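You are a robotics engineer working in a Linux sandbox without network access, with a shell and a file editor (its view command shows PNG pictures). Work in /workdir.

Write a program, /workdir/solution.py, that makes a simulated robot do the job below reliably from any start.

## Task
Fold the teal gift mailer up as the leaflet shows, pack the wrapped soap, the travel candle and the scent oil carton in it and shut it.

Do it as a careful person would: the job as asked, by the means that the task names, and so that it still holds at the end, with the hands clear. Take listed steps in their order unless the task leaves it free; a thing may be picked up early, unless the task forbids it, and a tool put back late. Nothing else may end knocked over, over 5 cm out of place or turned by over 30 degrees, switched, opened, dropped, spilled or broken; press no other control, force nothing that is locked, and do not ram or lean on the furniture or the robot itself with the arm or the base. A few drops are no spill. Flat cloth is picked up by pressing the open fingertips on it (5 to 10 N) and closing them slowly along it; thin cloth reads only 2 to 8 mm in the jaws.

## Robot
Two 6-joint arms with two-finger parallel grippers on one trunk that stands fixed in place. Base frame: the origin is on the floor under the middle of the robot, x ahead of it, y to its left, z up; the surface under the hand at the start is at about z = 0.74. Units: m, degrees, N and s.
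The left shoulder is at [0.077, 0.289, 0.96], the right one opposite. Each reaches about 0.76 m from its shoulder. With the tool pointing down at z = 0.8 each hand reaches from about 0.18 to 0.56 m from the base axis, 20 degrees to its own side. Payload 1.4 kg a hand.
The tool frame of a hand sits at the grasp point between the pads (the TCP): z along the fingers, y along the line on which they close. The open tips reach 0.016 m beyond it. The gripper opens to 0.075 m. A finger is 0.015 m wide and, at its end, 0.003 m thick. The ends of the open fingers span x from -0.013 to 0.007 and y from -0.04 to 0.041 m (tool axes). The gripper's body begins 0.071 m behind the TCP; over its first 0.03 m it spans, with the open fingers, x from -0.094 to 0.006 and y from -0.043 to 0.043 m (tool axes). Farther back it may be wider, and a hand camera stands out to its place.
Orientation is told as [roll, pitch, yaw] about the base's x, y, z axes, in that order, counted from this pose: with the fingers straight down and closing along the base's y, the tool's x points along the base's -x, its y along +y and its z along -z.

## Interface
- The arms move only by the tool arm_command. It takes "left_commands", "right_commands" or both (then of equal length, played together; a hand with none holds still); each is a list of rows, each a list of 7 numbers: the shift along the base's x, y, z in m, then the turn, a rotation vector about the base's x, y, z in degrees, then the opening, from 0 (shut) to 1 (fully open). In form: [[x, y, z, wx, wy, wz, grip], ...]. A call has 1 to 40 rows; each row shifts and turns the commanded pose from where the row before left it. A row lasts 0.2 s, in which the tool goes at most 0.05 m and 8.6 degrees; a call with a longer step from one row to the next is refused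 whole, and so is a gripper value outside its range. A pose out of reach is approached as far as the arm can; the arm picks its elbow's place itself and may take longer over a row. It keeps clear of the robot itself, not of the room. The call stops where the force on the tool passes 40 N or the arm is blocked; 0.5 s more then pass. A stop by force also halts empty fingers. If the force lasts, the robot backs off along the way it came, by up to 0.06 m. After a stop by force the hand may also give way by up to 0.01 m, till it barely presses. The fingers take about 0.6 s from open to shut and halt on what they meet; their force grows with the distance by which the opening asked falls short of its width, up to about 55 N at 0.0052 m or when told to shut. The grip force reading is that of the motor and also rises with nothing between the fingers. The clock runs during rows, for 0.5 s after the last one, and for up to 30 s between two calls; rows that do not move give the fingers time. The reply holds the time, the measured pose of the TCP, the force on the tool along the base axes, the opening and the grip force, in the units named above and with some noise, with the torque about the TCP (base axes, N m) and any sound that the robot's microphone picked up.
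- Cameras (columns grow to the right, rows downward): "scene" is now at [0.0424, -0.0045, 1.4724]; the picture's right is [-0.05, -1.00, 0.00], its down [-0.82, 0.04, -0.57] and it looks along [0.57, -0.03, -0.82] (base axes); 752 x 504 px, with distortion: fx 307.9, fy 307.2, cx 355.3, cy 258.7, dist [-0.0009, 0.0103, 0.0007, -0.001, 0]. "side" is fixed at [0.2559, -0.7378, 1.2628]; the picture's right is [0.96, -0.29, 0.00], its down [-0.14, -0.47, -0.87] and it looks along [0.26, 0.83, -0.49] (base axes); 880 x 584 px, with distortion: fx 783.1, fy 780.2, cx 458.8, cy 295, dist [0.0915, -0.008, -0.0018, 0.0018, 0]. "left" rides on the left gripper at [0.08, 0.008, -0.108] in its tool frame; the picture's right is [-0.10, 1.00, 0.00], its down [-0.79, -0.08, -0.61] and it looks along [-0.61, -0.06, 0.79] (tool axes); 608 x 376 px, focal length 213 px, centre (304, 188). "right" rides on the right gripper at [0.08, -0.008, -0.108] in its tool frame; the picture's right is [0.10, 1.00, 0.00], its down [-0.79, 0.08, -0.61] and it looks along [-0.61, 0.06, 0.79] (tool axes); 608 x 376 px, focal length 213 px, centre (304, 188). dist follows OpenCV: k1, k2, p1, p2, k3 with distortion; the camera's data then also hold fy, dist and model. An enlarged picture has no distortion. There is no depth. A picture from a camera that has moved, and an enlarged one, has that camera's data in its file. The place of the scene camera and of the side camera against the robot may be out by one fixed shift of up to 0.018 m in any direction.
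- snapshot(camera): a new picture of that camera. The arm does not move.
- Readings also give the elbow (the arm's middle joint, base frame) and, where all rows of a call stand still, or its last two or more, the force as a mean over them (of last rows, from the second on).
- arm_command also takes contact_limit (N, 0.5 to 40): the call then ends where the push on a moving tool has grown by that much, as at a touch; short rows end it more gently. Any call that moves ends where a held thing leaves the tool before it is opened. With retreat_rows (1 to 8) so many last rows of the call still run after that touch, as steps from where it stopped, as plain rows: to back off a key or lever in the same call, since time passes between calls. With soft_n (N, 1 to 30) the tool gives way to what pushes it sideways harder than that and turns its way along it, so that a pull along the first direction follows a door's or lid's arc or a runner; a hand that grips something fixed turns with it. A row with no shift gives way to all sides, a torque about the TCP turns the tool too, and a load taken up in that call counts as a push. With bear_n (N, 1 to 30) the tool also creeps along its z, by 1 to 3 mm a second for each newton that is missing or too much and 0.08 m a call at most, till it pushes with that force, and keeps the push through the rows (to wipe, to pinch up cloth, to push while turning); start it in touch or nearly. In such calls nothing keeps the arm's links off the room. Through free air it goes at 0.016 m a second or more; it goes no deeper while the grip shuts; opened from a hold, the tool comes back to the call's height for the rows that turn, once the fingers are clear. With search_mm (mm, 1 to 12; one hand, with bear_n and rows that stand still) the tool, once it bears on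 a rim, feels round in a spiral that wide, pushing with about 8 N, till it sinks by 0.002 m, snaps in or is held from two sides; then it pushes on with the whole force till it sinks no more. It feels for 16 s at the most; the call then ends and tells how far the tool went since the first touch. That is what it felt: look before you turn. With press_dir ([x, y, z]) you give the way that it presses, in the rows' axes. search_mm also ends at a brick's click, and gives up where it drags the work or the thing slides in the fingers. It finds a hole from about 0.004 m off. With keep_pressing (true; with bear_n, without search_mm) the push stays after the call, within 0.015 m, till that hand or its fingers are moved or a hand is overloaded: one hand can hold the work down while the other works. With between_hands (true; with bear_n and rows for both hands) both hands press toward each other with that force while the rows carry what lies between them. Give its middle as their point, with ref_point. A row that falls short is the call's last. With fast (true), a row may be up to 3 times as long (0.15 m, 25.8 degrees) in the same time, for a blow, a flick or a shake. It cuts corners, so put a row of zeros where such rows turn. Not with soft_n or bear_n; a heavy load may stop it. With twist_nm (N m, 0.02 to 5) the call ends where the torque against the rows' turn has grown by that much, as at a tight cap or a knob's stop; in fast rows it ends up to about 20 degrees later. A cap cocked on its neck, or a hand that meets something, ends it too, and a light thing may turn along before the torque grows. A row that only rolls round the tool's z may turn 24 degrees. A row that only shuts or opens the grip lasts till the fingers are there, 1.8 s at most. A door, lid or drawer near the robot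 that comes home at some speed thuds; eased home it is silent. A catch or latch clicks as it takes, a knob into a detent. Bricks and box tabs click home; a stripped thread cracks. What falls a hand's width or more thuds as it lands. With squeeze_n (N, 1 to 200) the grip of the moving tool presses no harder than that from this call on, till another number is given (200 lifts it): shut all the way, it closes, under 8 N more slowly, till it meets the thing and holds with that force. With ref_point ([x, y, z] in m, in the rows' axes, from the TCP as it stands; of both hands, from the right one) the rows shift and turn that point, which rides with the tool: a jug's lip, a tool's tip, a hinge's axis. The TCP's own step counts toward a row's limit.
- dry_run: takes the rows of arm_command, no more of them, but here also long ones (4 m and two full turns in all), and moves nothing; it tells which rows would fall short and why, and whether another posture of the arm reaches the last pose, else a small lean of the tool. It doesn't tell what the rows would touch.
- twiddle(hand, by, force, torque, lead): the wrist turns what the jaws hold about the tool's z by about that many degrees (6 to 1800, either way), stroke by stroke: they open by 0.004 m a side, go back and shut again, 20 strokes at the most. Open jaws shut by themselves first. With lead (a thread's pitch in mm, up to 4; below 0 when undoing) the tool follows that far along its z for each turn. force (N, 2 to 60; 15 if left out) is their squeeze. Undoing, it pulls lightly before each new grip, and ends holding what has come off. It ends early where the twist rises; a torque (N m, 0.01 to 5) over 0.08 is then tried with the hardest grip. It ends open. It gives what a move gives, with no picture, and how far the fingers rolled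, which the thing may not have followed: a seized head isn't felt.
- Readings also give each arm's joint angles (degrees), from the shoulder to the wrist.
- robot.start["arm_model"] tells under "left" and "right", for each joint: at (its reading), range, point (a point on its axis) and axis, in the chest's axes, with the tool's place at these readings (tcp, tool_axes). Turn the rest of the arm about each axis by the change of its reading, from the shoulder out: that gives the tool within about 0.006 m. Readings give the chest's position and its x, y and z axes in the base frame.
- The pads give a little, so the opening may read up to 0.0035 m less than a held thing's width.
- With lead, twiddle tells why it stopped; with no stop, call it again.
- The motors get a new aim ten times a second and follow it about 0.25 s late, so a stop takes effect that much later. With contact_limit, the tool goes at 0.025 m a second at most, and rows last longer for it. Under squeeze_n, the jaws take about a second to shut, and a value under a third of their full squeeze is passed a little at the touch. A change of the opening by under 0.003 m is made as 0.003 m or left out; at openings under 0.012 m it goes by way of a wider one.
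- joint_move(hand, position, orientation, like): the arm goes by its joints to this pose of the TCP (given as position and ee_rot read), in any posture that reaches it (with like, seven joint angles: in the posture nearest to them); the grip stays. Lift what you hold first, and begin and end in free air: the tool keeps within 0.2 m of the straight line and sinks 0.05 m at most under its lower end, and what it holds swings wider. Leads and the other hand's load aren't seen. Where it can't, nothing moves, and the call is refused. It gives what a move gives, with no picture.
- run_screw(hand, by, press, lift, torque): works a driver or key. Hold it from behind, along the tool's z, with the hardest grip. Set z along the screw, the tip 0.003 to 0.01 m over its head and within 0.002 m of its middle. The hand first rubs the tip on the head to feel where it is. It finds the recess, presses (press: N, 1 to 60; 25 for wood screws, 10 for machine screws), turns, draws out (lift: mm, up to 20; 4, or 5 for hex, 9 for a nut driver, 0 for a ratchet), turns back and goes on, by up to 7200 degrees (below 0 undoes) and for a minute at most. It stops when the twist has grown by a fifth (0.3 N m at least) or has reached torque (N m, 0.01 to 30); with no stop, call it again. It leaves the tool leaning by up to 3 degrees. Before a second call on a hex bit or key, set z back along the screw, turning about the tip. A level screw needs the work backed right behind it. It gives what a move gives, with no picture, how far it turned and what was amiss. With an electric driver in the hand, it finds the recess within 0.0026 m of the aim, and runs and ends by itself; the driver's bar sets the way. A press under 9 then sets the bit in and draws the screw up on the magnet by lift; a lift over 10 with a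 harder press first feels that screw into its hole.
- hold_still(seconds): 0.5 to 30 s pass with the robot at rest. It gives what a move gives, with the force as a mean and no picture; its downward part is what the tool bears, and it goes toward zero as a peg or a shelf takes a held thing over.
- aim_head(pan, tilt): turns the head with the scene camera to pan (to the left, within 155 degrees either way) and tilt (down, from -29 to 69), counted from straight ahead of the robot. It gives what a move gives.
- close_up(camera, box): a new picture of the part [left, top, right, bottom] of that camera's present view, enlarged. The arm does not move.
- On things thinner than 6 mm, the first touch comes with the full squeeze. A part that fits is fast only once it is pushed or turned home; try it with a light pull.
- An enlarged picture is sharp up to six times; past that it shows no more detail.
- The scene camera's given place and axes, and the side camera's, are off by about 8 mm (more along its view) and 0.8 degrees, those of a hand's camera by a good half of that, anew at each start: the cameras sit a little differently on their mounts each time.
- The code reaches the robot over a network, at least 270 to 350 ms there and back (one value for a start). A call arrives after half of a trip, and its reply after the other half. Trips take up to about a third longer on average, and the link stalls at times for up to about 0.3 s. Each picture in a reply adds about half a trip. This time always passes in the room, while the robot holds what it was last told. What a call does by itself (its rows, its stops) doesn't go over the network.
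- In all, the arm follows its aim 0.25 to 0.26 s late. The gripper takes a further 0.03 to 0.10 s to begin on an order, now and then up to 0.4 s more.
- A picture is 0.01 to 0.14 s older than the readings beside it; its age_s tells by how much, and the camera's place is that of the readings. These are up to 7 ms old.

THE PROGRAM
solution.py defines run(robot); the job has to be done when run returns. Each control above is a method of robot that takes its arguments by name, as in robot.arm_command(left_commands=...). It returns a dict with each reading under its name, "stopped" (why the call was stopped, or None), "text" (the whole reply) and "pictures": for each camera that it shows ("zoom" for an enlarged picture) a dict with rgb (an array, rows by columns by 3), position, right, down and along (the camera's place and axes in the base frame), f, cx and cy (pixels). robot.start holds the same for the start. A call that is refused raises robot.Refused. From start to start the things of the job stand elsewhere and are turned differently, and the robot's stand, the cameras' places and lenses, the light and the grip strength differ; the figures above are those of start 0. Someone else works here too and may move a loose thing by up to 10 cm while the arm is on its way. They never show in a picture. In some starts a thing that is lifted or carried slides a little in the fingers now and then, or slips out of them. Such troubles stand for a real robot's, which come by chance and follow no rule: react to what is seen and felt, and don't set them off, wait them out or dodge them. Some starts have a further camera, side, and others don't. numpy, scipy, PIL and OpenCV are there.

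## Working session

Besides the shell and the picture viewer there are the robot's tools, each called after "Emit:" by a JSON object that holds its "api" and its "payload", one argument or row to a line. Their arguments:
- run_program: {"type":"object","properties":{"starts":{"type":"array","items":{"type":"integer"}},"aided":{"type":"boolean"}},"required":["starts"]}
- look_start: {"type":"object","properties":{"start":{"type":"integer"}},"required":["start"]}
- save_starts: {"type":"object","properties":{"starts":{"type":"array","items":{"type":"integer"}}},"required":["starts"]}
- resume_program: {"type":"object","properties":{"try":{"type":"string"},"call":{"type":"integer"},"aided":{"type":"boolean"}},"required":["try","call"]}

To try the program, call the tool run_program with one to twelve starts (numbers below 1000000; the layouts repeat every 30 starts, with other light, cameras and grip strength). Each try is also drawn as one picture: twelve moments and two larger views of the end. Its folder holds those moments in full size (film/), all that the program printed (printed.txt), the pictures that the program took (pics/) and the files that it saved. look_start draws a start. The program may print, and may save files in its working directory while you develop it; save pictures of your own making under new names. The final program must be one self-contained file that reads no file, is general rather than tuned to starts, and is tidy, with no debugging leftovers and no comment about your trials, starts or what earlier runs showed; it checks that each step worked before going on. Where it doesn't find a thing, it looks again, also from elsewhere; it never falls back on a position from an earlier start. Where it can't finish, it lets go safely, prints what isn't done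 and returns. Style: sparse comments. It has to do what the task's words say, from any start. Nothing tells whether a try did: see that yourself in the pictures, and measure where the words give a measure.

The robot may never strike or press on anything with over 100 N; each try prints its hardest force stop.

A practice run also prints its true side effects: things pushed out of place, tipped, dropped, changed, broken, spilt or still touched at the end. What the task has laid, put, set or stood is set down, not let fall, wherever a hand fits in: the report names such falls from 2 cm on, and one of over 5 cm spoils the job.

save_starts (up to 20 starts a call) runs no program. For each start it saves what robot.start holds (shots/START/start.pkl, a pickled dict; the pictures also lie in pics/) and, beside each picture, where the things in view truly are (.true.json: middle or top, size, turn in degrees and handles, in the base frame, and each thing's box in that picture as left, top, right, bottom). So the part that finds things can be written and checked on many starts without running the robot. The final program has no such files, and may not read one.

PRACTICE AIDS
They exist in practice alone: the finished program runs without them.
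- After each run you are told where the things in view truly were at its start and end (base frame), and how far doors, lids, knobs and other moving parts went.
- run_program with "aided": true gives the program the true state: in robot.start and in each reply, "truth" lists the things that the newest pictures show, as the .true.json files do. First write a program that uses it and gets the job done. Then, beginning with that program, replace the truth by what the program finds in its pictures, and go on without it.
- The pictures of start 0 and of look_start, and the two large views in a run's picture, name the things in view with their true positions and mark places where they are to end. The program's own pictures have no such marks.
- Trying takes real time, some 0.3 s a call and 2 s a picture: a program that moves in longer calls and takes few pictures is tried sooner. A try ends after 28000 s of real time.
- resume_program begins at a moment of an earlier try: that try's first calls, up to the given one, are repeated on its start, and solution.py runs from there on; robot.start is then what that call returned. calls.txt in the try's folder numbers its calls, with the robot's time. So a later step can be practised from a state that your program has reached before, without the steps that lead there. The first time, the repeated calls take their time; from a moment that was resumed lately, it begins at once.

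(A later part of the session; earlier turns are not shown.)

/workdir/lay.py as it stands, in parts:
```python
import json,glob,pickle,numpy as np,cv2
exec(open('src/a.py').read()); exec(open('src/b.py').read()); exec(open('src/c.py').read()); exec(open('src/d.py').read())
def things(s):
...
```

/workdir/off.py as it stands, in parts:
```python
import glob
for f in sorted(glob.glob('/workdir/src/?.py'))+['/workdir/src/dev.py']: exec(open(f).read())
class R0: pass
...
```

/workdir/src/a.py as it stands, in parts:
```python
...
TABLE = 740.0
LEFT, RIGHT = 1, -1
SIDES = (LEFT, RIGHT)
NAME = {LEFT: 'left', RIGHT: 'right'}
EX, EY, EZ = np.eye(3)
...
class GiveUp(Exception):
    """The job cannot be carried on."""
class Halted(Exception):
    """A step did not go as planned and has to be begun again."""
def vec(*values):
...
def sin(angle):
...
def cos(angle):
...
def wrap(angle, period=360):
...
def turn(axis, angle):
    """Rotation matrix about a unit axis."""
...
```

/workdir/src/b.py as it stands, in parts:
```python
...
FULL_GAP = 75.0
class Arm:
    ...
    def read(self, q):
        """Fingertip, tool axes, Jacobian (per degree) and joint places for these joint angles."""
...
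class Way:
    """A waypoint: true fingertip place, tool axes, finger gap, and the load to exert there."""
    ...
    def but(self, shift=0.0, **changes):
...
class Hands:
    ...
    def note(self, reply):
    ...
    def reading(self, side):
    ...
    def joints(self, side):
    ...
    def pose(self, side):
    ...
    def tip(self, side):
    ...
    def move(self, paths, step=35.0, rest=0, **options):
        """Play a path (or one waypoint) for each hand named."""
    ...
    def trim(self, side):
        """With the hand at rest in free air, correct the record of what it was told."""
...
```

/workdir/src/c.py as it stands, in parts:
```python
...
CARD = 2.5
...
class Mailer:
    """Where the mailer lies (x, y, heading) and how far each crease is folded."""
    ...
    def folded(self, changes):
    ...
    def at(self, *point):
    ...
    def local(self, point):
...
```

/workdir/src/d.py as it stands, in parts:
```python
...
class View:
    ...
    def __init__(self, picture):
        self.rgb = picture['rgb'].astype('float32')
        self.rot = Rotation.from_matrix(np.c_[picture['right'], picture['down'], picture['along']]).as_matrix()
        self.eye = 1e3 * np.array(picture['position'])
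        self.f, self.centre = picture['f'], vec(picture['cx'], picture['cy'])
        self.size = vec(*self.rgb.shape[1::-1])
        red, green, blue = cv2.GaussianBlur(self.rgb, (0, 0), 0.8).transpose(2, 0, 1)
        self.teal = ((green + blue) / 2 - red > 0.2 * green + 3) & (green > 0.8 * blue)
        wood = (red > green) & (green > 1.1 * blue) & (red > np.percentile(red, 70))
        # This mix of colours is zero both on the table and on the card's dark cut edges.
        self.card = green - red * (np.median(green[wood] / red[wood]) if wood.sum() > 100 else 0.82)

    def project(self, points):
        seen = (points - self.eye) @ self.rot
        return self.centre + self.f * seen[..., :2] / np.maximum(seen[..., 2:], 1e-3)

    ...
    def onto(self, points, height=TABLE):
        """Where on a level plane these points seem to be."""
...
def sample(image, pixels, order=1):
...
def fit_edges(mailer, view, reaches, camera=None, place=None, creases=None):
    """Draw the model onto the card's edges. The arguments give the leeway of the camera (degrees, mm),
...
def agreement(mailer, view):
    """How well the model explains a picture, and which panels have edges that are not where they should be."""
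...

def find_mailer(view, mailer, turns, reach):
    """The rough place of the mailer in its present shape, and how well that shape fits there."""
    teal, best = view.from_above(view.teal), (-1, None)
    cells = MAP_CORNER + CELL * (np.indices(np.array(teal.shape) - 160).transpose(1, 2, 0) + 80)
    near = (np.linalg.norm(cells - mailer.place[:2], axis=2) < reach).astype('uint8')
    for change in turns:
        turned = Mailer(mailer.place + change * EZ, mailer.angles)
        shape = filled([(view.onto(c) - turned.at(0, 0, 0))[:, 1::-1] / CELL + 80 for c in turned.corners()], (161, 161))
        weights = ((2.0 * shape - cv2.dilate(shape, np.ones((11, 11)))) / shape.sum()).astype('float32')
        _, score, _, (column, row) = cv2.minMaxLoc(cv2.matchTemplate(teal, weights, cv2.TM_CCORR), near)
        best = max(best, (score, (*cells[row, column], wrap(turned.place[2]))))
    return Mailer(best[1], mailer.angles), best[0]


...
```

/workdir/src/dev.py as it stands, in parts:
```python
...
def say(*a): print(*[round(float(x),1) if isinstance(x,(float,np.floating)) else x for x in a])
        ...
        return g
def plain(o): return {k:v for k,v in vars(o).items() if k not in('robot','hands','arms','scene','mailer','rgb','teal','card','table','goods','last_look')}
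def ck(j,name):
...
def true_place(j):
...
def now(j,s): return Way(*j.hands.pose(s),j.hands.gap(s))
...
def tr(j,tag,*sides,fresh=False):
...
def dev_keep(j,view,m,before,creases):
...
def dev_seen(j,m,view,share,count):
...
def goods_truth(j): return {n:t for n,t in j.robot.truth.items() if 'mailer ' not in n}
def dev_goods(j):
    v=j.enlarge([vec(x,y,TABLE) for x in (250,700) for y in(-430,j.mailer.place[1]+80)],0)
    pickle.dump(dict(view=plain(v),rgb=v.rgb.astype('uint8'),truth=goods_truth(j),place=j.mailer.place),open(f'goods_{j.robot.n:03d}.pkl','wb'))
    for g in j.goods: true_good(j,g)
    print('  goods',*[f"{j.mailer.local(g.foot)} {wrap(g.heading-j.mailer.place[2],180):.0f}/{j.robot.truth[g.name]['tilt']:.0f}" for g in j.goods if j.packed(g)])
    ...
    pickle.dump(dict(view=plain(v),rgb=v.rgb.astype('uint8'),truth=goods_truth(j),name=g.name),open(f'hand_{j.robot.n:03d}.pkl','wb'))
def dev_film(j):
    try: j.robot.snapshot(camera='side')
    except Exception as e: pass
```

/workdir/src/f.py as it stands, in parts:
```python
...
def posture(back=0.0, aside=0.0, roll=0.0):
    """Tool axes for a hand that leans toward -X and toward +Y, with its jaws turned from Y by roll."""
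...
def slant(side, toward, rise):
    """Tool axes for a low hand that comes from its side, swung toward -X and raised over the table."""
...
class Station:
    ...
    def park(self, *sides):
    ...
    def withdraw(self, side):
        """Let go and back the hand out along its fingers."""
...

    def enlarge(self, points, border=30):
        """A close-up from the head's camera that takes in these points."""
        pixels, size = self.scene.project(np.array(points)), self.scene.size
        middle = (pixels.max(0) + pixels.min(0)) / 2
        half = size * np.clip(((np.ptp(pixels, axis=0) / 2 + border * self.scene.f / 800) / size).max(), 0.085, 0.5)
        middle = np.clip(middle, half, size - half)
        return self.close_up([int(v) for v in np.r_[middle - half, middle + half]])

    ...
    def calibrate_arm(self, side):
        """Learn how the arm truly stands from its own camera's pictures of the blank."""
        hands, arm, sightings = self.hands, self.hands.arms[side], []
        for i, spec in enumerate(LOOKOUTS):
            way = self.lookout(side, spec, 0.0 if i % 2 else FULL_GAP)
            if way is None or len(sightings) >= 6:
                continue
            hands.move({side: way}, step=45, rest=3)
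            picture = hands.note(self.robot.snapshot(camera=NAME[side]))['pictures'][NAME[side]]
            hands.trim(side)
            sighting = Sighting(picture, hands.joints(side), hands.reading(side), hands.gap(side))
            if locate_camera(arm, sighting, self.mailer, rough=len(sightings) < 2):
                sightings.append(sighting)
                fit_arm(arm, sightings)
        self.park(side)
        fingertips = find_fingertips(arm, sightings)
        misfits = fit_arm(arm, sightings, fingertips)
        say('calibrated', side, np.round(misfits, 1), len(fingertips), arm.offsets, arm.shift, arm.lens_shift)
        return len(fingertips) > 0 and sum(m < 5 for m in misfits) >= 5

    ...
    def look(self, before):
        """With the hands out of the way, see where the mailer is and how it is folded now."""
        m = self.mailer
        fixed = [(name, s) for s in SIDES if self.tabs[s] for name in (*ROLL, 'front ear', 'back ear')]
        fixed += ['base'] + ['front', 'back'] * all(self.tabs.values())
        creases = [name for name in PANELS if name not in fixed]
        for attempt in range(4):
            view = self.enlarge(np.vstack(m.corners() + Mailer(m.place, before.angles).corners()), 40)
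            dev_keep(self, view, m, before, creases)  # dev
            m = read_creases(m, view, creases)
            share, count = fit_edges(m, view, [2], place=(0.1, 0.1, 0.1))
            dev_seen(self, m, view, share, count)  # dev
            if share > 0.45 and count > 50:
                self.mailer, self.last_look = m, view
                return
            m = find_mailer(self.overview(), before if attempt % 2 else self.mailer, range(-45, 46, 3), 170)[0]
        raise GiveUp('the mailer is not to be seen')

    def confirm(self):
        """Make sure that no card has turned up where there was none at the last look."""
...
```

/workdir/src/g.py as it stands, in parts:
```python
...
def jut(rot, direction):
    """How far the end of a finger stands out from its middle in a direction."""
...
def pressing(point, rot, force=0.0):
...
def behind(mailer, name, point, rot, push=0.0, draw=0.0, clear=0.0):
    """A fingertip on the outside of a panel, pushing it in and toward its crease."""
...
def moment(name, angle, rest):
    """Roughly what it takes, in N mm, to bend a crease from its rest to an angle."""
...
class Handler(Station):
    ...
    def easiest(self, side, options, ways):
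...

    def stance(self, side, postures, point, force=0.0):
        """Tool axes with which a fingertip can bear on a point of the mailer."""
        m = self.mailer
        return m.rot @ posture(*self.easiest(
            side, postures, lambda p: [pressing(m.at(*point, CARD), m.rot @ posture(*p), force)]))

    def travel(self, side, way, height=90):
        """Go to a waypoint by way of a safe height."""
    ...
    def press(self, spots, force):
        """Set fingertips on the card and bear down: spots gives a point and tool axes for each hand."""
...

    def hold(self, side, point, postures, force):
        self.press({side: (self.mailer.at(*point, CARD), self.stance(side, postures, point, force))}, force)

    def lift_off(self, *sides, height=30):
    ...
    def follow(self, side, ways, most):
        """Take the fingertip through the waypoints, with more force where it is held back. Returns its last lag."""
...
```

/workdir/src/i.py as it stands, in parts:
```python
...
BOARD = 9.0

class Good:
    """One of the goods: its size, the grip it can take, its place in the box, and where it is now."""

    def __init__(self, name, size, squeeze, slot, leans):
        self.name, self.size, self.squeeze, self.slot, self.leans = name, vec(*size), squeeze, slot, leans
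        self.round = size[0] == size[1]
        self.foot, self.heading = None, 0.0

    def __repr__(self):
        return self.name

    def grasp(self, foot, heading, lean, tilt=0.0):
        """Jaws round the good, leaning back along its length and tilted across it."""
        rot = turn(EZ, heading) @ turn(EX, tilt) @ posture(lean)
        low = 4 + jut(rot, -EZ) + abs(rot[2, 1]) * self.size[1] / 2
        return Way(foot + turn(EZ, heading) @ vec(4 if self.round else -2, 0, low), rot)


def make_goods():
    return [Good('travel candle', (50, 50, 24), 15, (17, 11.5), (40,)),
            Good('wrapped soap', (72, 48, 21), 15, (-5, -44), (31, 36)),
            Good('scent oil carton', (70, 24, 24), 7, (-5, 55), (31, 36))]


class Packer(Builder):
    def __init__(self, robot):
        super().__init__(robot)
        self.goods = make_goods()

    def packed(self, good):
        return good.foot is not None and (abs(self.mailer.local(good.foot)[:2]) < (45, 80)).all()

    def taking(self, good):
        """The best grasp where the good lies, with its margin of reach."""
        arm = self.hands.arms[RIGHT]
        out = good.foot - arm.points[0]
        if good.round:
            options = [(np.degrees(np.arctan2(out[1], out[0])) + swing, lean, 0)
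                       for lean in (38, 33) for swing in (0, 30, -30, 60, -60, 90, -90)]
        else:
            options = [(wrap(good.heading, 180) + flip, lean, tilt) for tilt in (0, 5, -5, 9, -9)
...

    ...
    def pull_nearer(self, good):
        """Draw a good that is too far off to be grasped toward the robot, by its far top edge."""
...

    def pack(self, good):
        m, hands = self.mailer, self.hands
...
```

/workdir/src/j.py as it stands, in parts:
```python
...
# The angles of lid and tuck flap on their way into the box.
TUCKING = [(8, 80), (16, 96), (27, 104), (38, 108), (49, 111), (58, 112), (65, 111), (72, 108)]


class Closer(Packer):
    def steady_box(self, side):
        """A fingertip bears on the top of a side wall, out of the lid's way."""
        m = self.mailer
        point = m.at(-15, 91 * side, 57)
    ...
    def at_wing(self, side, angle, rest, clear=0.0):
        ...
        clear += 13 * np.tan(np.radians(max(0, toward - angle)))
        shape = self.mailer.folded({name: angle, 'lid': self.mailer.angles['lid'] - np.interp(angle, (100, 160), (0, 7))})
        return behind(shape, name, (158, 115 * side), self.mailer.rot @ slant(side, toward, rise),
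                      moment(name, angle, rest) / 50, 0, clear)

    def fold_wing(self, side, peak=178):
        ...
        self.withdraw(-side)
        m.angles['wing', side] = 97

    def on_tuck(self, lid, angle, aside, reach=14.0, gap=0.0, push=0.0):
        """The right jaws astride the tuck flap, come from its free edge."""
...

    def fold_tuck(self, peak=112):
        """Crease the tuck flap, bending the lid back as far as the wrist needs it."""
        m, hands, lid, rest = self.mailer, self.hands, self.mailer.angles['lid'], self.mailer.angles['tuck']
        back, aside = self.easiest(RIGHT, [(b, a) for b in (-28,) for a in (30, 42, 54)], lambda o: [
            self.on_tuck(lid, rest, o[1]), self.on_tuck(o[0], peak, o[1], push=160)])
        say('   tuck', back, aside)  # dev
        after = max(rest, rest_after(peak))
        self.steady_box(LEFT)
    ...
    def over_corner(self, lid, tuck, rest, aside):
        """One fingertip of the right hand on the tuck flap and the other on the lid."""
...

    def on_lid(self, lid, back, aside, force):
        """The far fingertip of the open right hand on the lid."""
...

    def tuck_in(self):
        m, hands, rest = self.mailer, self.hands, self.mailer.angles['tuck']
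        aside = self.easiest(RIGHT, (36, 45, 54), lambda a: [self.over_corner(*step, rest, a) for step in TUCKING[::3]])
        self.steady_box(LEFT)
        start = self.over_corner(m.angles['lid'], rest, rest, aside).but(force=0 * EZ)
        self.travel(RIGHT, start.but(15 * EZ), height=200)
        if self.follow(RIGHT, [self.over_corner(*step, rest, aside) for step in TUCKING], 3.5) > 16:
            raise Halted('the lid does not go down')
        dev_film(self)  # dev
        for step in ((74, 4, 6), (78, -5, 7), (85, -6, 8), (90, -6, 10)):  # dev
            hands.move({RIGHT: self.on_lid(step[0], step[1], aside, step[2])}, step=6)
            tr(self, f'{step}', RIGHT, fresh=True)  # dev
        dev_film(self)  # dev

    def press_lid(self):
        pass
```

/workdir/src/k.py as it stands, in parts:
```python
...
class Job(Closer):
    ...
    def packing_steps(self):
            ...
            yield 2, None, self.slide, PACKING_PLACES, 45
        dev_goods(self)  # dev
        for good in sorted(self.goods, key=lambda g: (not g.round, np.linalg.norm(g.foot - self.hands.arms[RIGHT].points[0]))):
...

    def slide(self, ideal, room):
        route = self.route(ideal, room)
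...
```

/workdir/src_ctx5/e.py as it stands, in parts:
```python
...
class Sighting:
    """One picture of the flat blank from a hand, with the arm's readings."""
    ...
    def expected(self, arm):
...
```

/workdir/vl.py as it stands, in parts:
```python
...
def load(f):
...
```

View /workdir/pics/v.png

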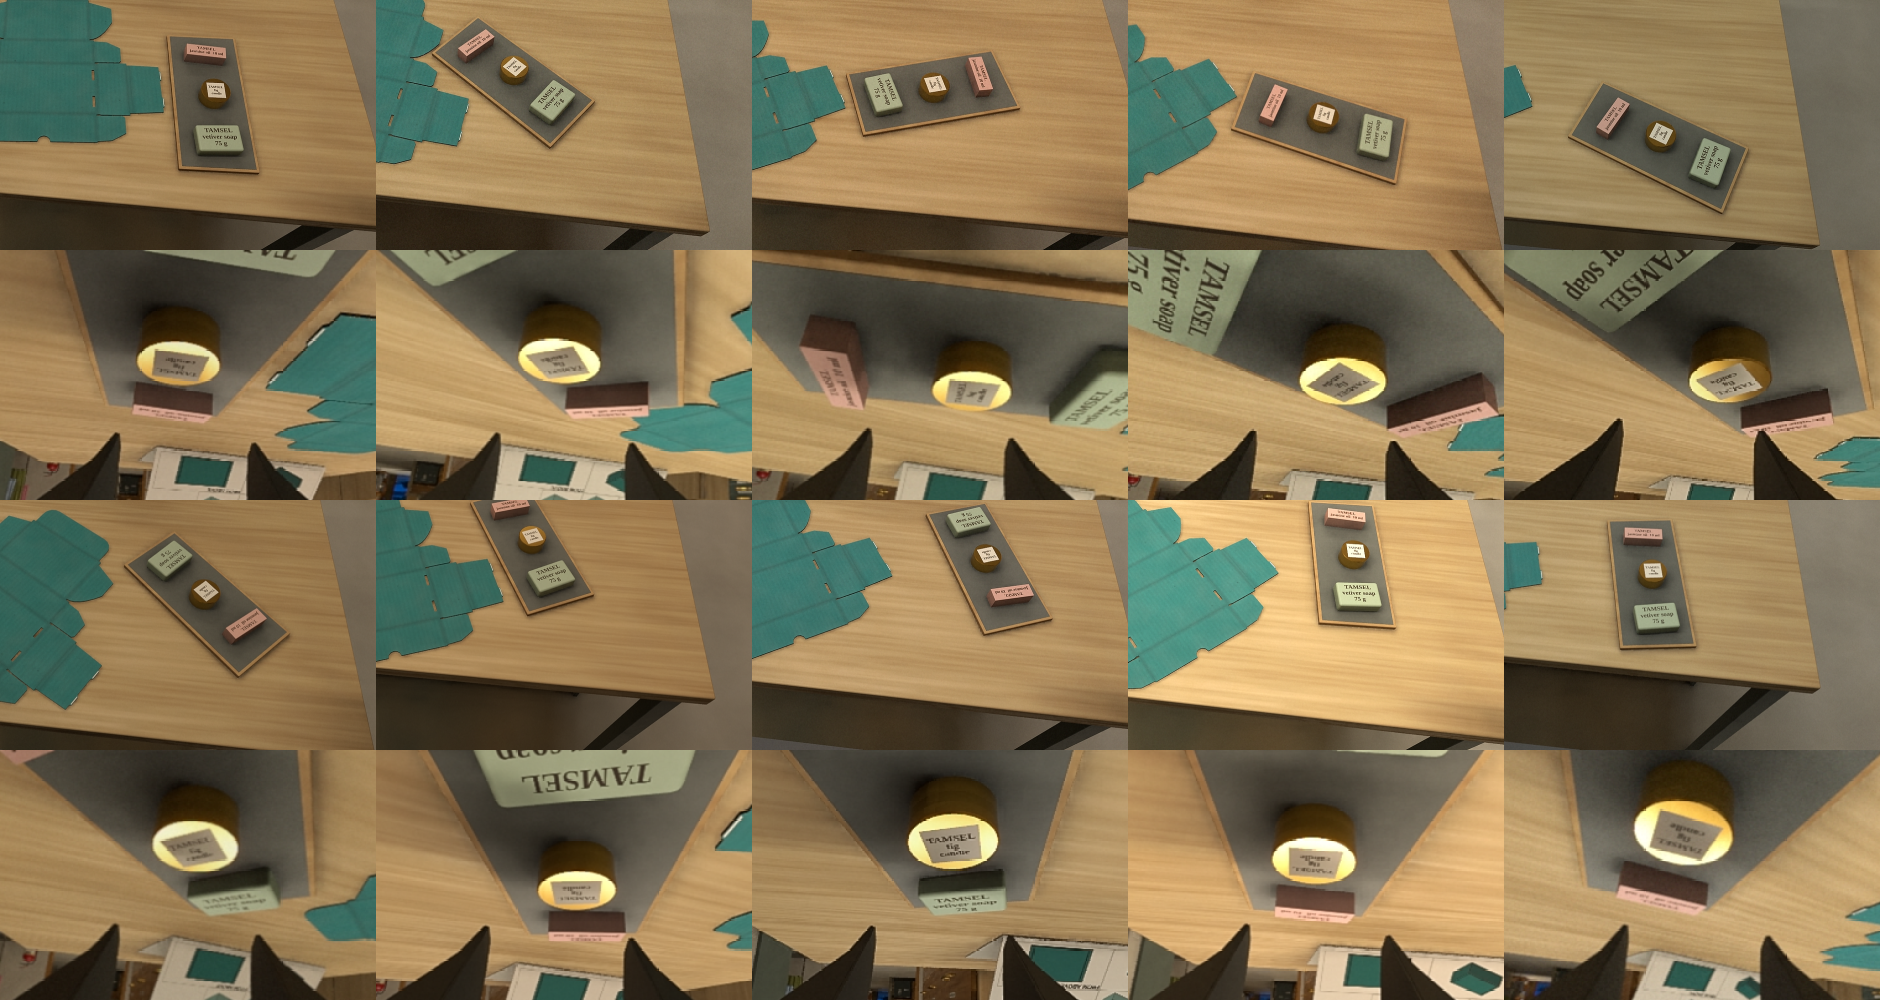

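```bash
cd /workdir && cat > tg.py <<'E'
from vl import *
import glob
def tint(v):
    rgb=cv2.GaussianBlur(v.rgb,(0,0),0.8)+2; r,g,b=rgb.transpose(2,0,1)
    t=np.log(np.stack([r/g,g/b,g],-1)); wood=(r>g)&(g>1.1*b)&(r>np.percentile(r,60))
    return t-np.median(t[wood],0)
if __name__=='__main__':
  np.set_printoptions(precision=2)
  for f in sorted(glob.glob('runs/059_*/goods.pkl'))+['runs/052_start3/goods_300.pkl']:
    d,v=load(f); T=tint(v); off=d.get('offset',(0,17.2,0)); out=f[9:16]
    for g in make_goods():
        t=d['truth'][g.name]; c=vec(1e3*t['centre'][0]+off[0],1e3*t['centre'][1]+off[1],1e3*t['foot_top_z'][1])
        P=np.array([c+turn(EZ,t['yaw'])@vec(x*g.size[0],y*g.size[1],0) for x in np.linspace(-.25,.25,9) for y in np.linspace(-.2,.2,9)])
        px=v.project(P); S=np.stack([sample(T[...,k],px) for k in range(3)],1); S=S[S[:,2]>=np.median(S[:,2])]
        out+=f' {g.name[-6:]} {np.median(S,0)}'
        if g.round:
            px=v.project(np.array([c+21*vec(cos(a),sin(a),0) for a in range(0,360,10)])); S=np.stack([sample(T[...,k],px) for k in range(3)],1); out+=f' ring {np.median(S,0)}'
    print(out)
E
python3 tg.py
```

```text
start31 candle [-0.13 -0.26  0.36] ring [ 0.17  0.81 -0.81] d soap [-0.23 -0.18  0.17] carton [ 0.07 -0.26  0.1 ]
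start32 candle [-0.12 -0.26  0.36] ring [ 0.06  0.23 -0.43] d soap [-0.23 -0.18  0.17] carton [ 0.06 -0.25  0.13]
start34 candle [-0.12 -0.25  0.34] ring [ 0.15  0.64 -0.67] d soap [-0.22 -0.18  0.18] carton [ 0.07 -0.25  0.06]
start35 candle [-0.12 -0.26  0.34] ring [ 0.05  0.11 -0.62] d soap [-0.22 -0.18  0.14] carton [ 0.07 -0.25  0.1 ]
start36 candle [-0.12 -0.25  0.34] ring [ 0.07  0.43 -0.72] d soap [-0.23 -0.18  0.15] carton [ 0.07 -0.26  0.1 ]
start37 candle [-0.13 -0.26  0.35] ring [ 0.08  0.3  -0.67] d soap [-0.23 -0.18  0.18] carton [ 0.07 -0.25  0.08]
start38 candle [-0.13 -0.27  0.38] ring [ 0.1   0.51 -0.22] d soap [-0.23 -0.19  0.19] carton [ 0.06 -0.26  0.12]
start43 candle [-0.12 -0.25  0.33] ring [ 0.05  0.22 -0.67] d soap [-0.22 -0.18  0.15] carton [ 0.08 -0.25  0.07]
start45 candle [-0.19 -0.31  0.26] ring [-0.15 -0.25 -0.48] d soap [-0.21 -0.18  0.12] carton [-0.01 -0.25  0.08]
start47 candle [-0.12 -0.25  0.35] ring [ 0.13  0.49 -0.5 ] d soap [-0.23 -0.18  0.16] carton [ 0.07 -0.25  0.09]
start3/ candle [-0.13 -0.27  0.28] ring [ 0.03  0.71 -0.83] d soap [-0.24 -0.19  0.13] carton [ 0.06 -0.26 -0.  ]
```

```bash
cd /workdir && cat > tg.py <<'E'
from vl import *
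import glob
def tint(v):
    r,g,b=cv2.GaussianBlur(v.rgb,(0,0),0.8).transpose(2,0,1)+2
    t=np.log(np.stack([r/g,g/b,g],-1)); wood=(r>g)&(g>1.1*b)&(r>np.percentile(r,55))&(r<250)
    return t-np.median(t[wood],0)
R={'soap':((-.36,-.28,-.3),(-.165,-.05,.6)),'carton':((-.04,-.42,-.4),(.25,-.16,.6)),'label':((-.25,-.42,0.05),(-.05,-.17,.9)),'amber':((-.15,.3,-3),(.7,4,.2))}
C={'soap':(0,255,0),'carton':(255,0,255),'label':(255,255,255),'amber':(255,128,0)}
def paint(v):
    T=tint(v); im=(v.rgb*.35).astype('uint8')
    for n,(lo,hi) in R.items(): im[cv2.inRange(T,lo,hi)>0]=C[n]
    return im
if __name__=='__main__':
    rows=[]
    for s in (31,34,36,45):
        d,v=load(f'runs/059_start{s}/goods.pkl'); ims=[cv2.resize(paint(v),(450,300),interpolation=cv2.INTER_AREA)]
        for f in (sorted(glob.glob(f'runs/059_start{s}/hand*'))*2)[:3]:
            d,v=load(f); h,w=v.rgb.shape[:2]; ims.append(cv2.resize(paint(v)[:int(h*.6),w//5:-w//5],(450,300),interpolation=cv2.INTER_AREA))
        rows.append(np.hstack(ims))
    cv2.imwrite('pics/v.png',np.vstack(rows)[:,:,::-1])
E
python3 tg.py
```

```text
(no output)
```

View /workdir/pics/v.png

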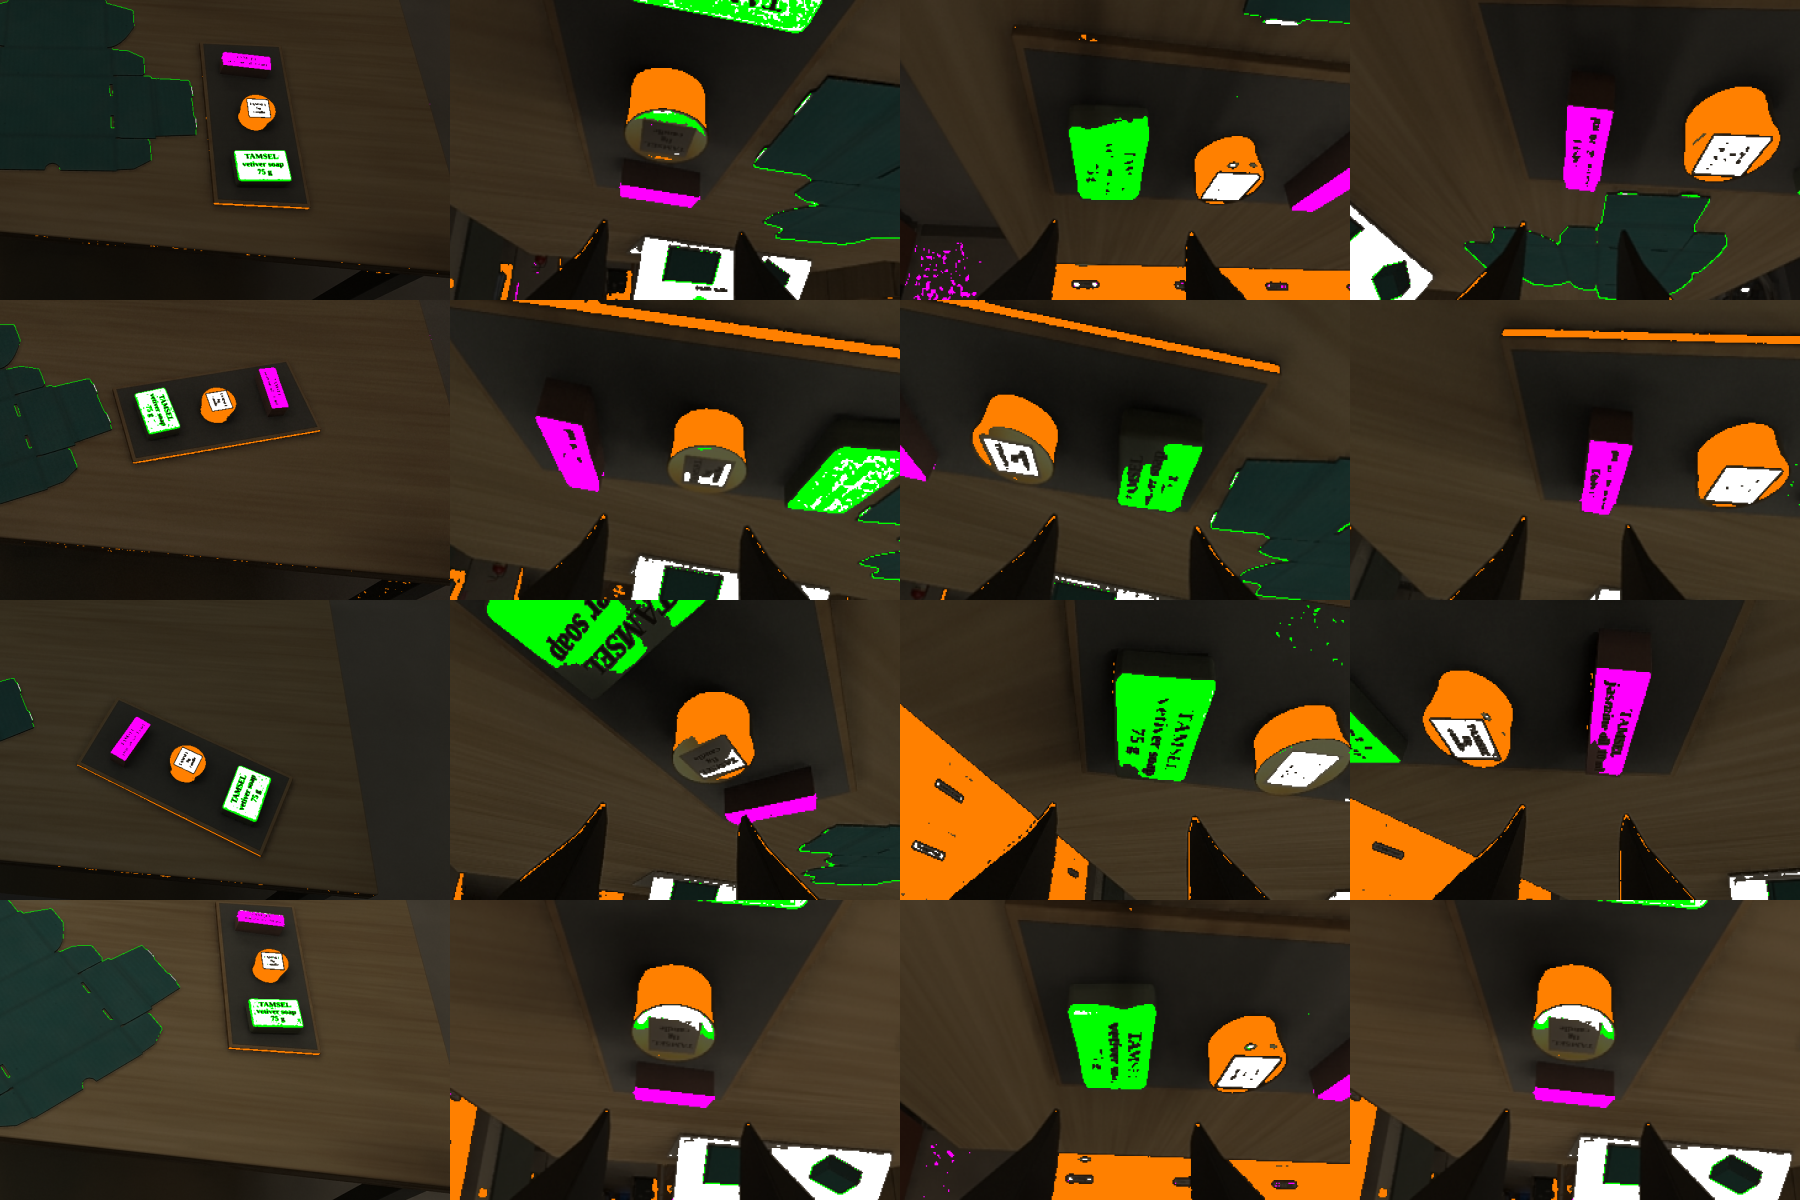

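```bash
cd /workdir && python3 - <<'E'
def sub(f,a,b):
    s=open(f).read(); assert s.count(a)==1,(f,a,s.count(a)); open(f,'w').write(s.replace(a,b))
sub('src/d.py','''        red, green, blue = cv2.GaussianBlur(self.rgb, (0, 0), 0.8).transpose(2, 0, 1)
''','''        red, green, blue = self.colours = cv2.GaussianBlur(self.rgb, (0, 0), 0.8).transpose(2, 0, 1)
''')
sub('src/d.py','''    def project(self, points):
        seen = (points - self.eye) @ self.rot
''','''    def tint(self):
        """Red over green, green over blue and brightness: as logarithms, and against those of the table."""
        red, green, blue = self.colours + 2
        tint = np.log(np.stack([red / green, green / blue, green], -1))
        wood = (red > green) & (green > 1.1 * blue) & (red < 250)
        return tint - np.median(tint[wood & (red >= np.median(red[wood]))], 0) if wood.any() else tint

    def rays(self, pixels):
        """A point on the line of sight of each pixel."""
        return self.eye + np.c_[pixels - self.centre, np.full(len(pixels), self.f)] @ self.rot.T

    def project(self, points):
        seen = (points - self.eye) @ self.rot
''')
sub('src/f.py','''    def enlarge(self, points, border=30):
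''','''    def hand_view(self, side):
        hands = self.hands
        picture = hands.note(self.robot.snapshot(camera=NAME[side]))['pictures'][NAME[side]]
        sighting = Sighting(picture, hands.joints(side), hands.reading(side), hands.gap(side))
        sighting.view.rot, sighting.view.eye = sighting.expected(hands.arms[side])
        return sighting.view

    def enlarge(self, points, border=30):
''')
sub('src/f.py','''            dev_seen(self, m, view, share, count)  # dev
            if share > 0.45 and count > 50:
''','''            dev_seen(self, m, view, share, count)  # dev
            if share > 0.4 and count > 50:
''')
sub('src/f.py','''        say('calibrated', side, np.round(misfits, 1), len(fingertips), arm.offsets, arm.shift, arm.lens_shift)
''','''        say('calibrated', side, np.round(misfits, 1), len(fingertips), arm.offsets, arm.shift, arm.lens_shift)  # dev
''')
s=open('src/i.py').read()
a=s.index('class Good:'); b=s.index('    def taking(self')
s=s[:a]+'''class Good:
    """One of the goods: its size and colour, the grip it can take, its place in the box, and where it is now."""

    def __init__(self, name, size, tint, squeeze, slot, leans):
        self.name, self.size, self.tint, self.squeeze, self.slot, self.leans = name, vec(*size), tint, squeeze, slot, leans
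        self.round = size[0] == size[1]
        self.foot, self.heading, self.doubted = None, 0.0, None

    def __repr__(self):
        return self.name

    def points(self, along, across, height=0.0):
        """A grid of points on the good, in shares of its size."""
        return np.array([self.foot + turn(EZ, self.heading) @ (self.size * [x, y, height]) for x in along for y in across])

    def find(self, view, mailer):
        """Take the good's place from the patch of its colour that has the right size: its top, or all of a round one."""
        tint = view.tint()
        patches = cv2.findContours(cv2.morphologyEx(cv2.inRange(tint, *self.tint), cv2.MORPH_OPEN, np.ones((2, 2))),
                                   cv2.RETR_EXTERNAL, cv2.CHAIN_APPROX_NONE)[0]

        def measured(patch, floor):
            outline = view.onto(view.rays(patch[:, 0] - 0.5), floor + self.size[2] / (1 + self.round))
            middle, (a, b), angle = cv2.minAreaRect(outline[:, :2].astype('float32'))
            hollow = 1 - cv2.contourArea(outline[:, :2].astype('float32')) / (a * b + 1)
            misfit = abs(min(a, b) - self.size[1]) + 0.3 * abs(max(a, b) - self.size[0]) + 30 * max(0, hollow - 0.3)
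            return misfit, vec(*middle, floor), angle + 90 * (a < b)

        patch = min(patches, key=lambda p: measured(p, TABLE + BOARD)[0], default=None)
        if patch is None or measured(patch, TABLE + BOARD)[0] > 11:
            return False
        _, self.foot, self.heading = measured(patch, TABLE + BOARD)
        around = view.project(self.points((-0.7, 0, 0.7), (-1, -0.8, 0.8, 1)))
        if (abs(mailer.local(self.foot)[:2]) < (54, 90)).all():
            _, self.foot, self.heading = measured(patch, TABLE + CARD)
        elif np.mean((sample(tint[..., 0], around) > -0.08) & (sample(tint[..., 1], around) > -0.14)) > 0.7:
            _, self.foot, self.heading = measured(patch, TABLE)
        return True

    def shows_in(self, view):
        """Whether both flanks of the good are where they should be."""
        mask = cv2.inRange(view.tint(), (*self.tint[0][:2], self.tint[0][2] - 0.15), self.tint[1]) > 0
        flanks = [self.points(np.linspace(-0.25, 0.25, 9), side * np.linspace(0.2, 0.4, 5), not self.round) for side in SIDES]
        return all(sample(mask, view.project(flank), 0).mean() > 0.25 for flank in flanks)

    def grasp(self, foot, heading, lean, tilt=0.0):
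        """Jaws round the good, leaning back along its length and tilted across it."""
        rot = turn(EZ, heading) @ turn(EX, tilt) @ posture(lean)
        low = 4 + jut(rot, -EZ) + abs(rot[2, 1]) * self.size[1] / 2
        return Way(foot + turn(EZ, heading) @ vec(4 if self.round else -2, 0, low), rot)


def make_goods():
    return [Good('travel candle', (50, 50, 24), ((-0.2, 0.3, -3), (0.7, 4, 0.3)), 15, (17, 11.5), (40,)),
            Good('wrapped soap', (72, 48, 21), ((-0.36, -0.28, -0.3), (-0.165, -0.05, 0.6)), 15, (-5, -44), (31, 36)),
            Good('scent oil carton', (70, 24, 24), ((-0.05, -0.42, -0.4), (0.25, -0.16, 0.6)), 7, (-5, 55), (31, 36))]


class Packer(Builder):
    def __init__(self, robot):
        super().__init__(robot)
        self.goods = make_goods()

    def packed(self, good):
        return good.foot is not None and (abs(self.mailer.local(good.foot)[:2]) < (45, 80)).all()

    def find_goods(self):
        """Look for the goods on the board's side of the table, then in the box, farther afield and from the hand."""
        def region(xs, ys):
            return self.enlarge([vec(x, y, TABLE) for x in xs for y in ys], 0)

        views = (lambda: region((270, 740), (-400, self.mailer.place[1] + 90)), lambda: self.last_look,
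                 lambda: region((150, 850), (-650, 0)), lambda: region((150, 850), (-100, 600)),
                 lambda: self.hand_view(RIGHT))
        missing = self.goods
        for take in views:
            view = take()
            missing = [good for good in missing if not good.find(view, self.mailer)]
            dev_found(self, view, missing)  # dev
            if not missing:
                return
        raise GiveUp(f'the {missing[0].name} is not to be seen')

'''+s[b:]
a=s.index('    def pack(self, good):')
s=s[:a]+'''    def holds(self, good):
        return abs(self.hands.gap(RIGHT) - good.size[1] + 1) < 5

    def pick(self, good, way):
        hands = self.hands
        way = way.but(gap=min(FULL_GAP, good.size[1] + 30))
        self.travel(RIGHT, way.but(50 * EZ), height=90)
        seen_twice = good.doubted is not None and np.linalg.norm(good.doubted - good.foot) < 4
        dev_hand(self, good)  # dev
        if not seen_twice and not good.shows_in(self.hand_view(RIGHT)):
            good.doubted = good.foot
            raise Halted(f'the {good.name} has moved')
        hands.move({RIGHT: way}, step=12, rest=1)
        hands.move({RIGHT: way.but(gap=0)}, squeeze_n=good.squeeze, rest=8)
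        say('  gripped', hands.gap(RIGHT), hands.state['right_finger_force'], way.tip - hands.tip(RIGHT))  # dev
        if not self.holds(good):
            raise Halted(f'the {good.name} is not in the jaws')
        hands.carrying = True

    def set_down(self, good, path, away):
        hands, gap = self.hands, good.size[1] + 6
        hands.move({RIGHT: path + [path[-1].but(force=-1.5 * EZ)]}, step=8, rest=2)
        tr(self, f'set {hands.gap(RIGHT):.1f} {self.mailer.local(path[-1].tip)}', RIGHT)  # dev
        hands.carrying = False
        hands.move({RIGHT: path[-1].but(gap=gap)}, rest=3)
        hands.move({RIGHT: [path[-1].but(shift, gap=gap) for shift in (25 * EZ, away)]}, step=15, squeeze_n=200)

    def pack(self, good):
        m, hands = self.mailer, self.hands
        way, margin = self.taking(good)
        if margin < 2:
            return self.pull_nearer(good)
        tilt = 0 if good.round else 9 * np.sign(good.slot[1])
        goal = self.easiest(RIGHT, [good.grasp(m.at(*good.slot, CARD), m.place[2], lean, tilt) for lean in good.leans],
                            lambda w: [w, w.but(68 * EZ)])
        inward = m.way(-5, -0.8 * tilt, 0)
        beside = goal.but(m.way(-25, -175 - good.slot[1], 42))
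        self.pick(good, way)
        try:
            hands.move({RIGHT: [way.but(36 * EZ), beside]}, step=22)
            self.confirm()
            hands.move({RIGHT: [beside.but(26 * EZ), goal.but(68 * EZ + inward)]}, step=22, rest=2)
            hands.trim(RIGHT)
            if not self.holds(good):
                raise Halted(f'the {good.name} has slipped')
            self.set_down(good, [goal.but(32 * EZ + inward), goal.but(28 * EZ), goal], m.way(-15, 0, 80))
        except Halted:
            if hands.carrying and self.holds(good):
                here = Way(*hands.pose(RIGHT))
                hands.move({RIGHT: [here.but((goal.tip[2] + 70 - here.tip[2]) * EZ), way.but(65 * EZ)]}, step=22)
                self.set_down(good, [way.but(30 * EZ), way], 60 * EZ)
            raise

'''
open('src/i.py','w').write(s)

sub('src/j.py','TUCKING = [(8, 80), (16, 96), (27, 104), (38, 108), (49, 111), (58, 112), (65, 111), (72, 108)]',
 'TUCKING = [(8, 82), (16, 98), (27, 107), (38, 112), (49, 115), (58, 116), (65, 114), (72, 109)]')
sub('src/j.py','''class Closer(Packer):
''','''class Closer(Packer):
    catching = ()  # the wings that may have kept the lid from going down

''')
sub('src/j.py','''        shape = self.mailer.folded({name: angle, 'lid': self.mailer.angles['lid'] - np.interp(angle, (100, 160), (0, 7))})
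        return behind(shape, name, (158, 115 * side), self.mailer.rot @ slant(side, toward, rise),
                      moment(name, angle, rest) / 50, 0, clear)
''','''        m, push = self.mailer, moment(name, angle, rest) / 50
        shape = m.folded({name: angle, 'lid': m.angles['lid'] - np.interp(angle, (30, 60, 160), (0, 5, 8))})
        return behind(shape, name, (158, 115 * side), m.rot @ slant(side, toward, rise),
                      push, push * np.interp(angle, (30, 55, 90, 120), (0, 0.45, 0.45, 0)), clear)
''')
sub('src/j.py','''        m.angles['wing', side] = 97
''','''        m.angles['wing', side], self.catching = 97, [s for s in self.catching if s != side]
''')
sub('src/j.py','''    def fold_tuck(self, peak=112):
        """Crease the tuck flap, bending the lid back as far as the wrist needs it."""
''','''    def fold_tuck(self, peak=112, back=-28):
        """Crease the tuck flap, bending the lid back as far as the wrist needs it."""
''')
sub('src/j.py','''        back, aside = self.easiest(RIGHT, [(b, a) for b in (-28,) for a in (30, 42, 54)], lambda o: [
            self.on_tuck(lid, rest, o[1]), self.on_tuck(o[0], peak, o[1], push=160)])
        say('   tuck', back, aside)  # dev
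''','''        aside = self.easiest(RIGHT, (30, 42, 54), lambda a: [self.on_tuck(lid, rest, a), self.on_tuck(back, peak, a, push=160)])
''')
s=open('src/j.py').read(); a=s.index('    def tuck_in(self):')
s=s[:a]+'''    def tuck_in(self):
        """Bring the lid down with the tuck flap bent in, so that it passes inside the front wall."""
        m, hands, first, rest = self.mailer, self.hands, self.mailer.angles['lid'], min(self.mailer.angles['tuck'], 70)
        aside = self.easiest(RIGHT, (36, 45, 54), lambda a: [self.over_corner(*step, rest, a) for step in TUCKING[::3]])
        self.steady_box(LEFT)
        start = self.over_corner(first, rest, rest, aside).but(force=0 * EZ)
        self.travel(RIGHT, start.but(15 * EZ + m.way(-8, 0, 0), gap=min(FULL_GAP, start.gap + 16)), height=200)
        ways = [self.over_corner(max(lid, min(first, 52)), tuck, rest, aside) for lid, tuck in TUCKING]
        if self.follow(RIGHT, ways, 3.5) > 16:
            self.catching = SIDES
            raise Halted('the lid does not go down')
        for step in ((74, 4, 6), (78, -5, 7), (85, -6, 8), (90, -6, 10)):
            hands.move({RIGHT: self.on_lid(*step, aside)}, step=6)
            tr(self, f'{step}', RIGHT, fresh=True)  # dev
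        self.lift_off(RIGHT, height=70)
        self.withdraw(LEFT)
        m.angles.update(lid=90, tuck=88)

    def press_lid(self):
        self.hold(RIGHT, (-30, -20), [(10, -15, 0), (20, -25, 0)], 14, 57)
        self.lift_off(RIGHT)

    def look_at_lid(self):
        """From above, a shut lid has the outline of a half open one, so the right hand looks at it from aside."""
        m = self.mailer
        poses = [m.rot @ slant(RIGHT, toward, rise) for rise in (26, 34) for toward in (35, 20, 50)]
        self.travel(RIGHT, self.easiest(RIGHT, [Way(m.at(0, 0, 60) - rot @ vec(-20, 0, 210), rot, FULL_GAP)
                                                for rot in poses], lambda way: [way]), height=150)
        view = self.hand_view(RIGHT)
        self.park(RIGHT)
        dev_keep(self, view, m, m, ['lid', 'tuck'])  # dev
        m.angles.update(read_lid(m, view))
        say('  lid', m.angles['lid'], m.angles['tuck'])  # dev

'''
s=s.replace("def on_lid(self, lid, back, aside, force):","def on_lid(self, lid, back, force, aside):")
open('src/j.py','w').write(s)
sub('src/g.py','''    def stance(self, side, postures, point, force=0.0):''','''    def stance(self, side, postures, point, force=0.0, height=CARD):''')
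sub('src/g.py','''[pressing(m.at(*point, CARD), m.rot @ posture(*p), force)]))''','''[pressing(m.at(*point, height), m.rot @ posture(*p), force)]))''')
sub('src/g.py','''    def hold(self, side, point, postures, force):
        self.press({side: (self.mailer.at(*point, CARD), self.stance(side, postures, point, force))}, force)
''','''    def hold(self, side, point, postures, force, height=CARD):
        self.press({side: (self.mailer.at(*point, height), self.stance(side, postures, point, force, height))}, force)
''')
sub('src/j.py','''        m = self.mailer
        point = m.at(-15, 91 * side, 57)
        self.press({side: (point, self.easiest(side, [m.rot @ posture(back, 30 * side) for back in (28, 36)],
                                               lambda rot: [pressing(point, rot, 18)]))}, 18)
''','''        self.hold(side, (-15, 91 * side), [(back, 30 * side) for back in (28, 36)], 18, 57)
''')
sub('src/d.py','''def find_mailer(view, mailer, turns, reach):''','''def read_lid(mailer, view):
    """The angles of lid and tuck flap in a picture from aside."""
    def settled(lid, tuck):
        shape = mailer.folded({'lid': lid, 'tuck': tuck})
        fit_edges(shape, view, [5, 3, 2], place=(2, 2, 0.5), creases={'lid': 4, 'tuck': 8})
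        return shape

    starts = [(90, 88), (83, 90), (76, 90)] + [(lid, 60) for lid in range(6, 75, 8)]
    best = max((settled(*start) for start in starts), key=lambda shape: agreement(shape, view)[0])
    return {name: best.angles[name] for name in ('lid', 'tuck')}


def find_mailer(view, mailer, turns, reach):''')
s=open('src/k.py').read(); a=s.index('        dev_goods(self)'); b=s.index('    def slide(self')
s=s[:a]+'''        self.find_goods()
        shoulder = self.hands.arms[RIGHT].points[0]
        for good in sorted(self.goods, key=lambda g: (not g.round, np.linalg.norm(g.foot - shoulder))):
            if not self.packed(good):
                yield 7, f'the {good.name} is not in the box', self.pack, good

    def closing_steps(self):
        angles = self.mailer.angles
        if angles['lid'] > 20:
            self.look_at_lid()
        if angles['lid'] < 28:
            if angles['tuck'] < 44:
                yield 3, None, self.fold_tuck
            for side in (RIGHT, LEFT):
                if angles['wing', side] < 86 or side in self.catching:
                    yield 5, 'a wing does not stay in' if angles['wing', side] < 75 else None, self.fold_wing, side
        if angles['lid'] < 68:
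            yield 5, 'the lid does not shut', self.tuck_in
        if angles['lid'] < 86:
            yield 3, 'the lid does not stay shut', self.press_lid

'''+s[b:]
open('src/k.py','w').write(s)
s=open('src/dev.py').read(); a=s.index('def dev_goods(j):'); b=s.index('def dev_film(j):')
s=s[:a]+'''def dev_found(j,v,missing):
    pickle.dump(dict(view=plain(v),rgb=v.rgb.astype('uint8'),truth=goods_truth(j),place=j.mailer.place),open(f'goods_{j.robot.n:03d}.pkl','wb'))
    out=[]
    for g in j.goods:
        if g in missing: out.append('MISSING'); continue
        t=j.robot.truth.get(g.name); o=f'{j.mailer.local(g.foot).round()}/{wrap(g.heading-j.mailer.place[2],180):.0f}'
        if t:
            tm=Mailer(true_place(j)); o+=f" err{(j.mailer.local(g.foot)-tm.local(vec(*(1e3*np.array(t['centre'][:2])),1e3*t['foot_top_z'][0]))).round()}"+(f" TILT{t['tilt']}" if t['tilt']>3 else '')
        out.append(o)
    print('  goods',*out)
def dev_hand(j,g):
    v=j.hand_view(RIGHT)
    pickle.dump(dict(view=plain(v),rgb=v.rgb.astype('uint8'),truth=goods_truth(j),good=plain(g)),open(f'hand_{j.robot.n:03d}.pkl','wb'))
'''+s[b:]
s=s.replace("'rgb','teal','card',","'rgb','teal','card','colours',")
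open('src/dev.py','w').write(s)
E
cat > tg.py <<'E'
from vl import *
import glob
for f in sorted(glob.glob('runs/059_*/goods.pkl'))+sorted(glob.glob('runs/052_start3/goods_*.pkl'))+['runs/048_start3/goods_034.pkl']:
    d,v=load(f); off=d.get('offset',(0,17.2,0)); out=f[5:25]
    for g in make_goods():
        t=d['truth'][g.name]; c=vec(1e3*t['centre'][0]+off[0],1e3*t['centre'][1]+off[1],1e3*t['foot_top_z'][0])
        out+=f" {g.name[-6:]} "+(f"{g.foot-c} {wrap(g.heading-t['yaw']-off[2],180):.0f}" if g.find(v,Mailer(d['place'])) else 'NONE')
    print(out)
for f in sorted(glob.glob('runs/052_start3/hand_*.pkl')):
    d,v=load(f); g=[g for g in make_goods() if g.name==d['name']][0]; t=d['truth'][g.name]
    out=[]
    for dy in (0,5,10,15,20,-10,-20):
        g.heading=t['yaw'] if not g.round else 20; g.foot=vec(1e3*t['centre'][0],1e3*t['centre'][1]+17.2,1e3*t['foot_top_z'][0])+turn(EZ,g.heading)@EY*dy
        out.append(g.shows_in(v))
    print(g,out)
E
python3 tg.py
```

```text
059_start31/goods.pk candle NONE d soap [ 1.6 -1.   0. ] -0 carton [2.5 1.4 0. ] -0
059_start32/goods.pk candle NONE d soap [-6.6  0.6  0. ] 0 carton [-4. -2.  0.] 0
059_start34/goods.pk candle NONE d soap [ 0.8 -0.3  0. ] 0 carton [ 2.7 -1.3  0. ] 1
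059_start35/goods.pk candle [-7.9 -3.3  0. ] 1 d soap [-6.2 -2.2  0. ] 0 carton [-3.1 -1.8  0. ] -0
059_start36/goods.pk candle [10.3 -3.2  0. ] 28 d soap [ 9.7 -1.2  0. ] 0 carton [ 7.8 -0.7  0. ] 1
059_start37/goods.pk candle NONE d soap [-5.6 -0.1  0. ] -0 carton [-5.   0.3  0. ] -0
059_start38/goods.pk candle NONE d soap [-0.2 -0.   0. ] 0 carton [1.3 0.6 0. ] 0
059_start43/goods.pk candle NONE d soap [-5.8 -2.7  0. ] -0 carton [-4.4 -2.5  0. ] -0
059_start45/goods.pk candle NONE d soap [-9.7 -1.3  0. ] 0 carton [-7.4 -6.1  0. ] 1
059_start47/goods.pk candle NONE d soap [-3.1 -0.1  0. ] -0 carton [-2.4 -1.   0. ] -0
052_start3/goods_264 candle NONE d soap [ 0.9 -0.3  0. ] 1 carton [0.5 1.5 0. ] 1
052_start3/goods_276 candle NONE d soap [-1.5 -0.1 -0.5] 1 carton [0.5 1.7 0. ] 1
052_start3/goods_288 candle NONE d soap [-0.9  0.1 -0.5] 0 carton [0.6 0.9 0. ] 1
052_start3/goods_300 candle NONE d soap [-0.7 -0.3 -0.5] 1 carton [-1.1 -0.1 -0.5] 0
048_start3/goods_034 candle NONE d soap [ 0.8 -0.2  0. ] 1 carton [0.3 0.9 0. ] 1
wrapped soap [True, True, False, False, False, True, False]
travel candle [True, True, True, False, False, True, False]
scent oil carton [True, True, False, False, False, False, False]
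```

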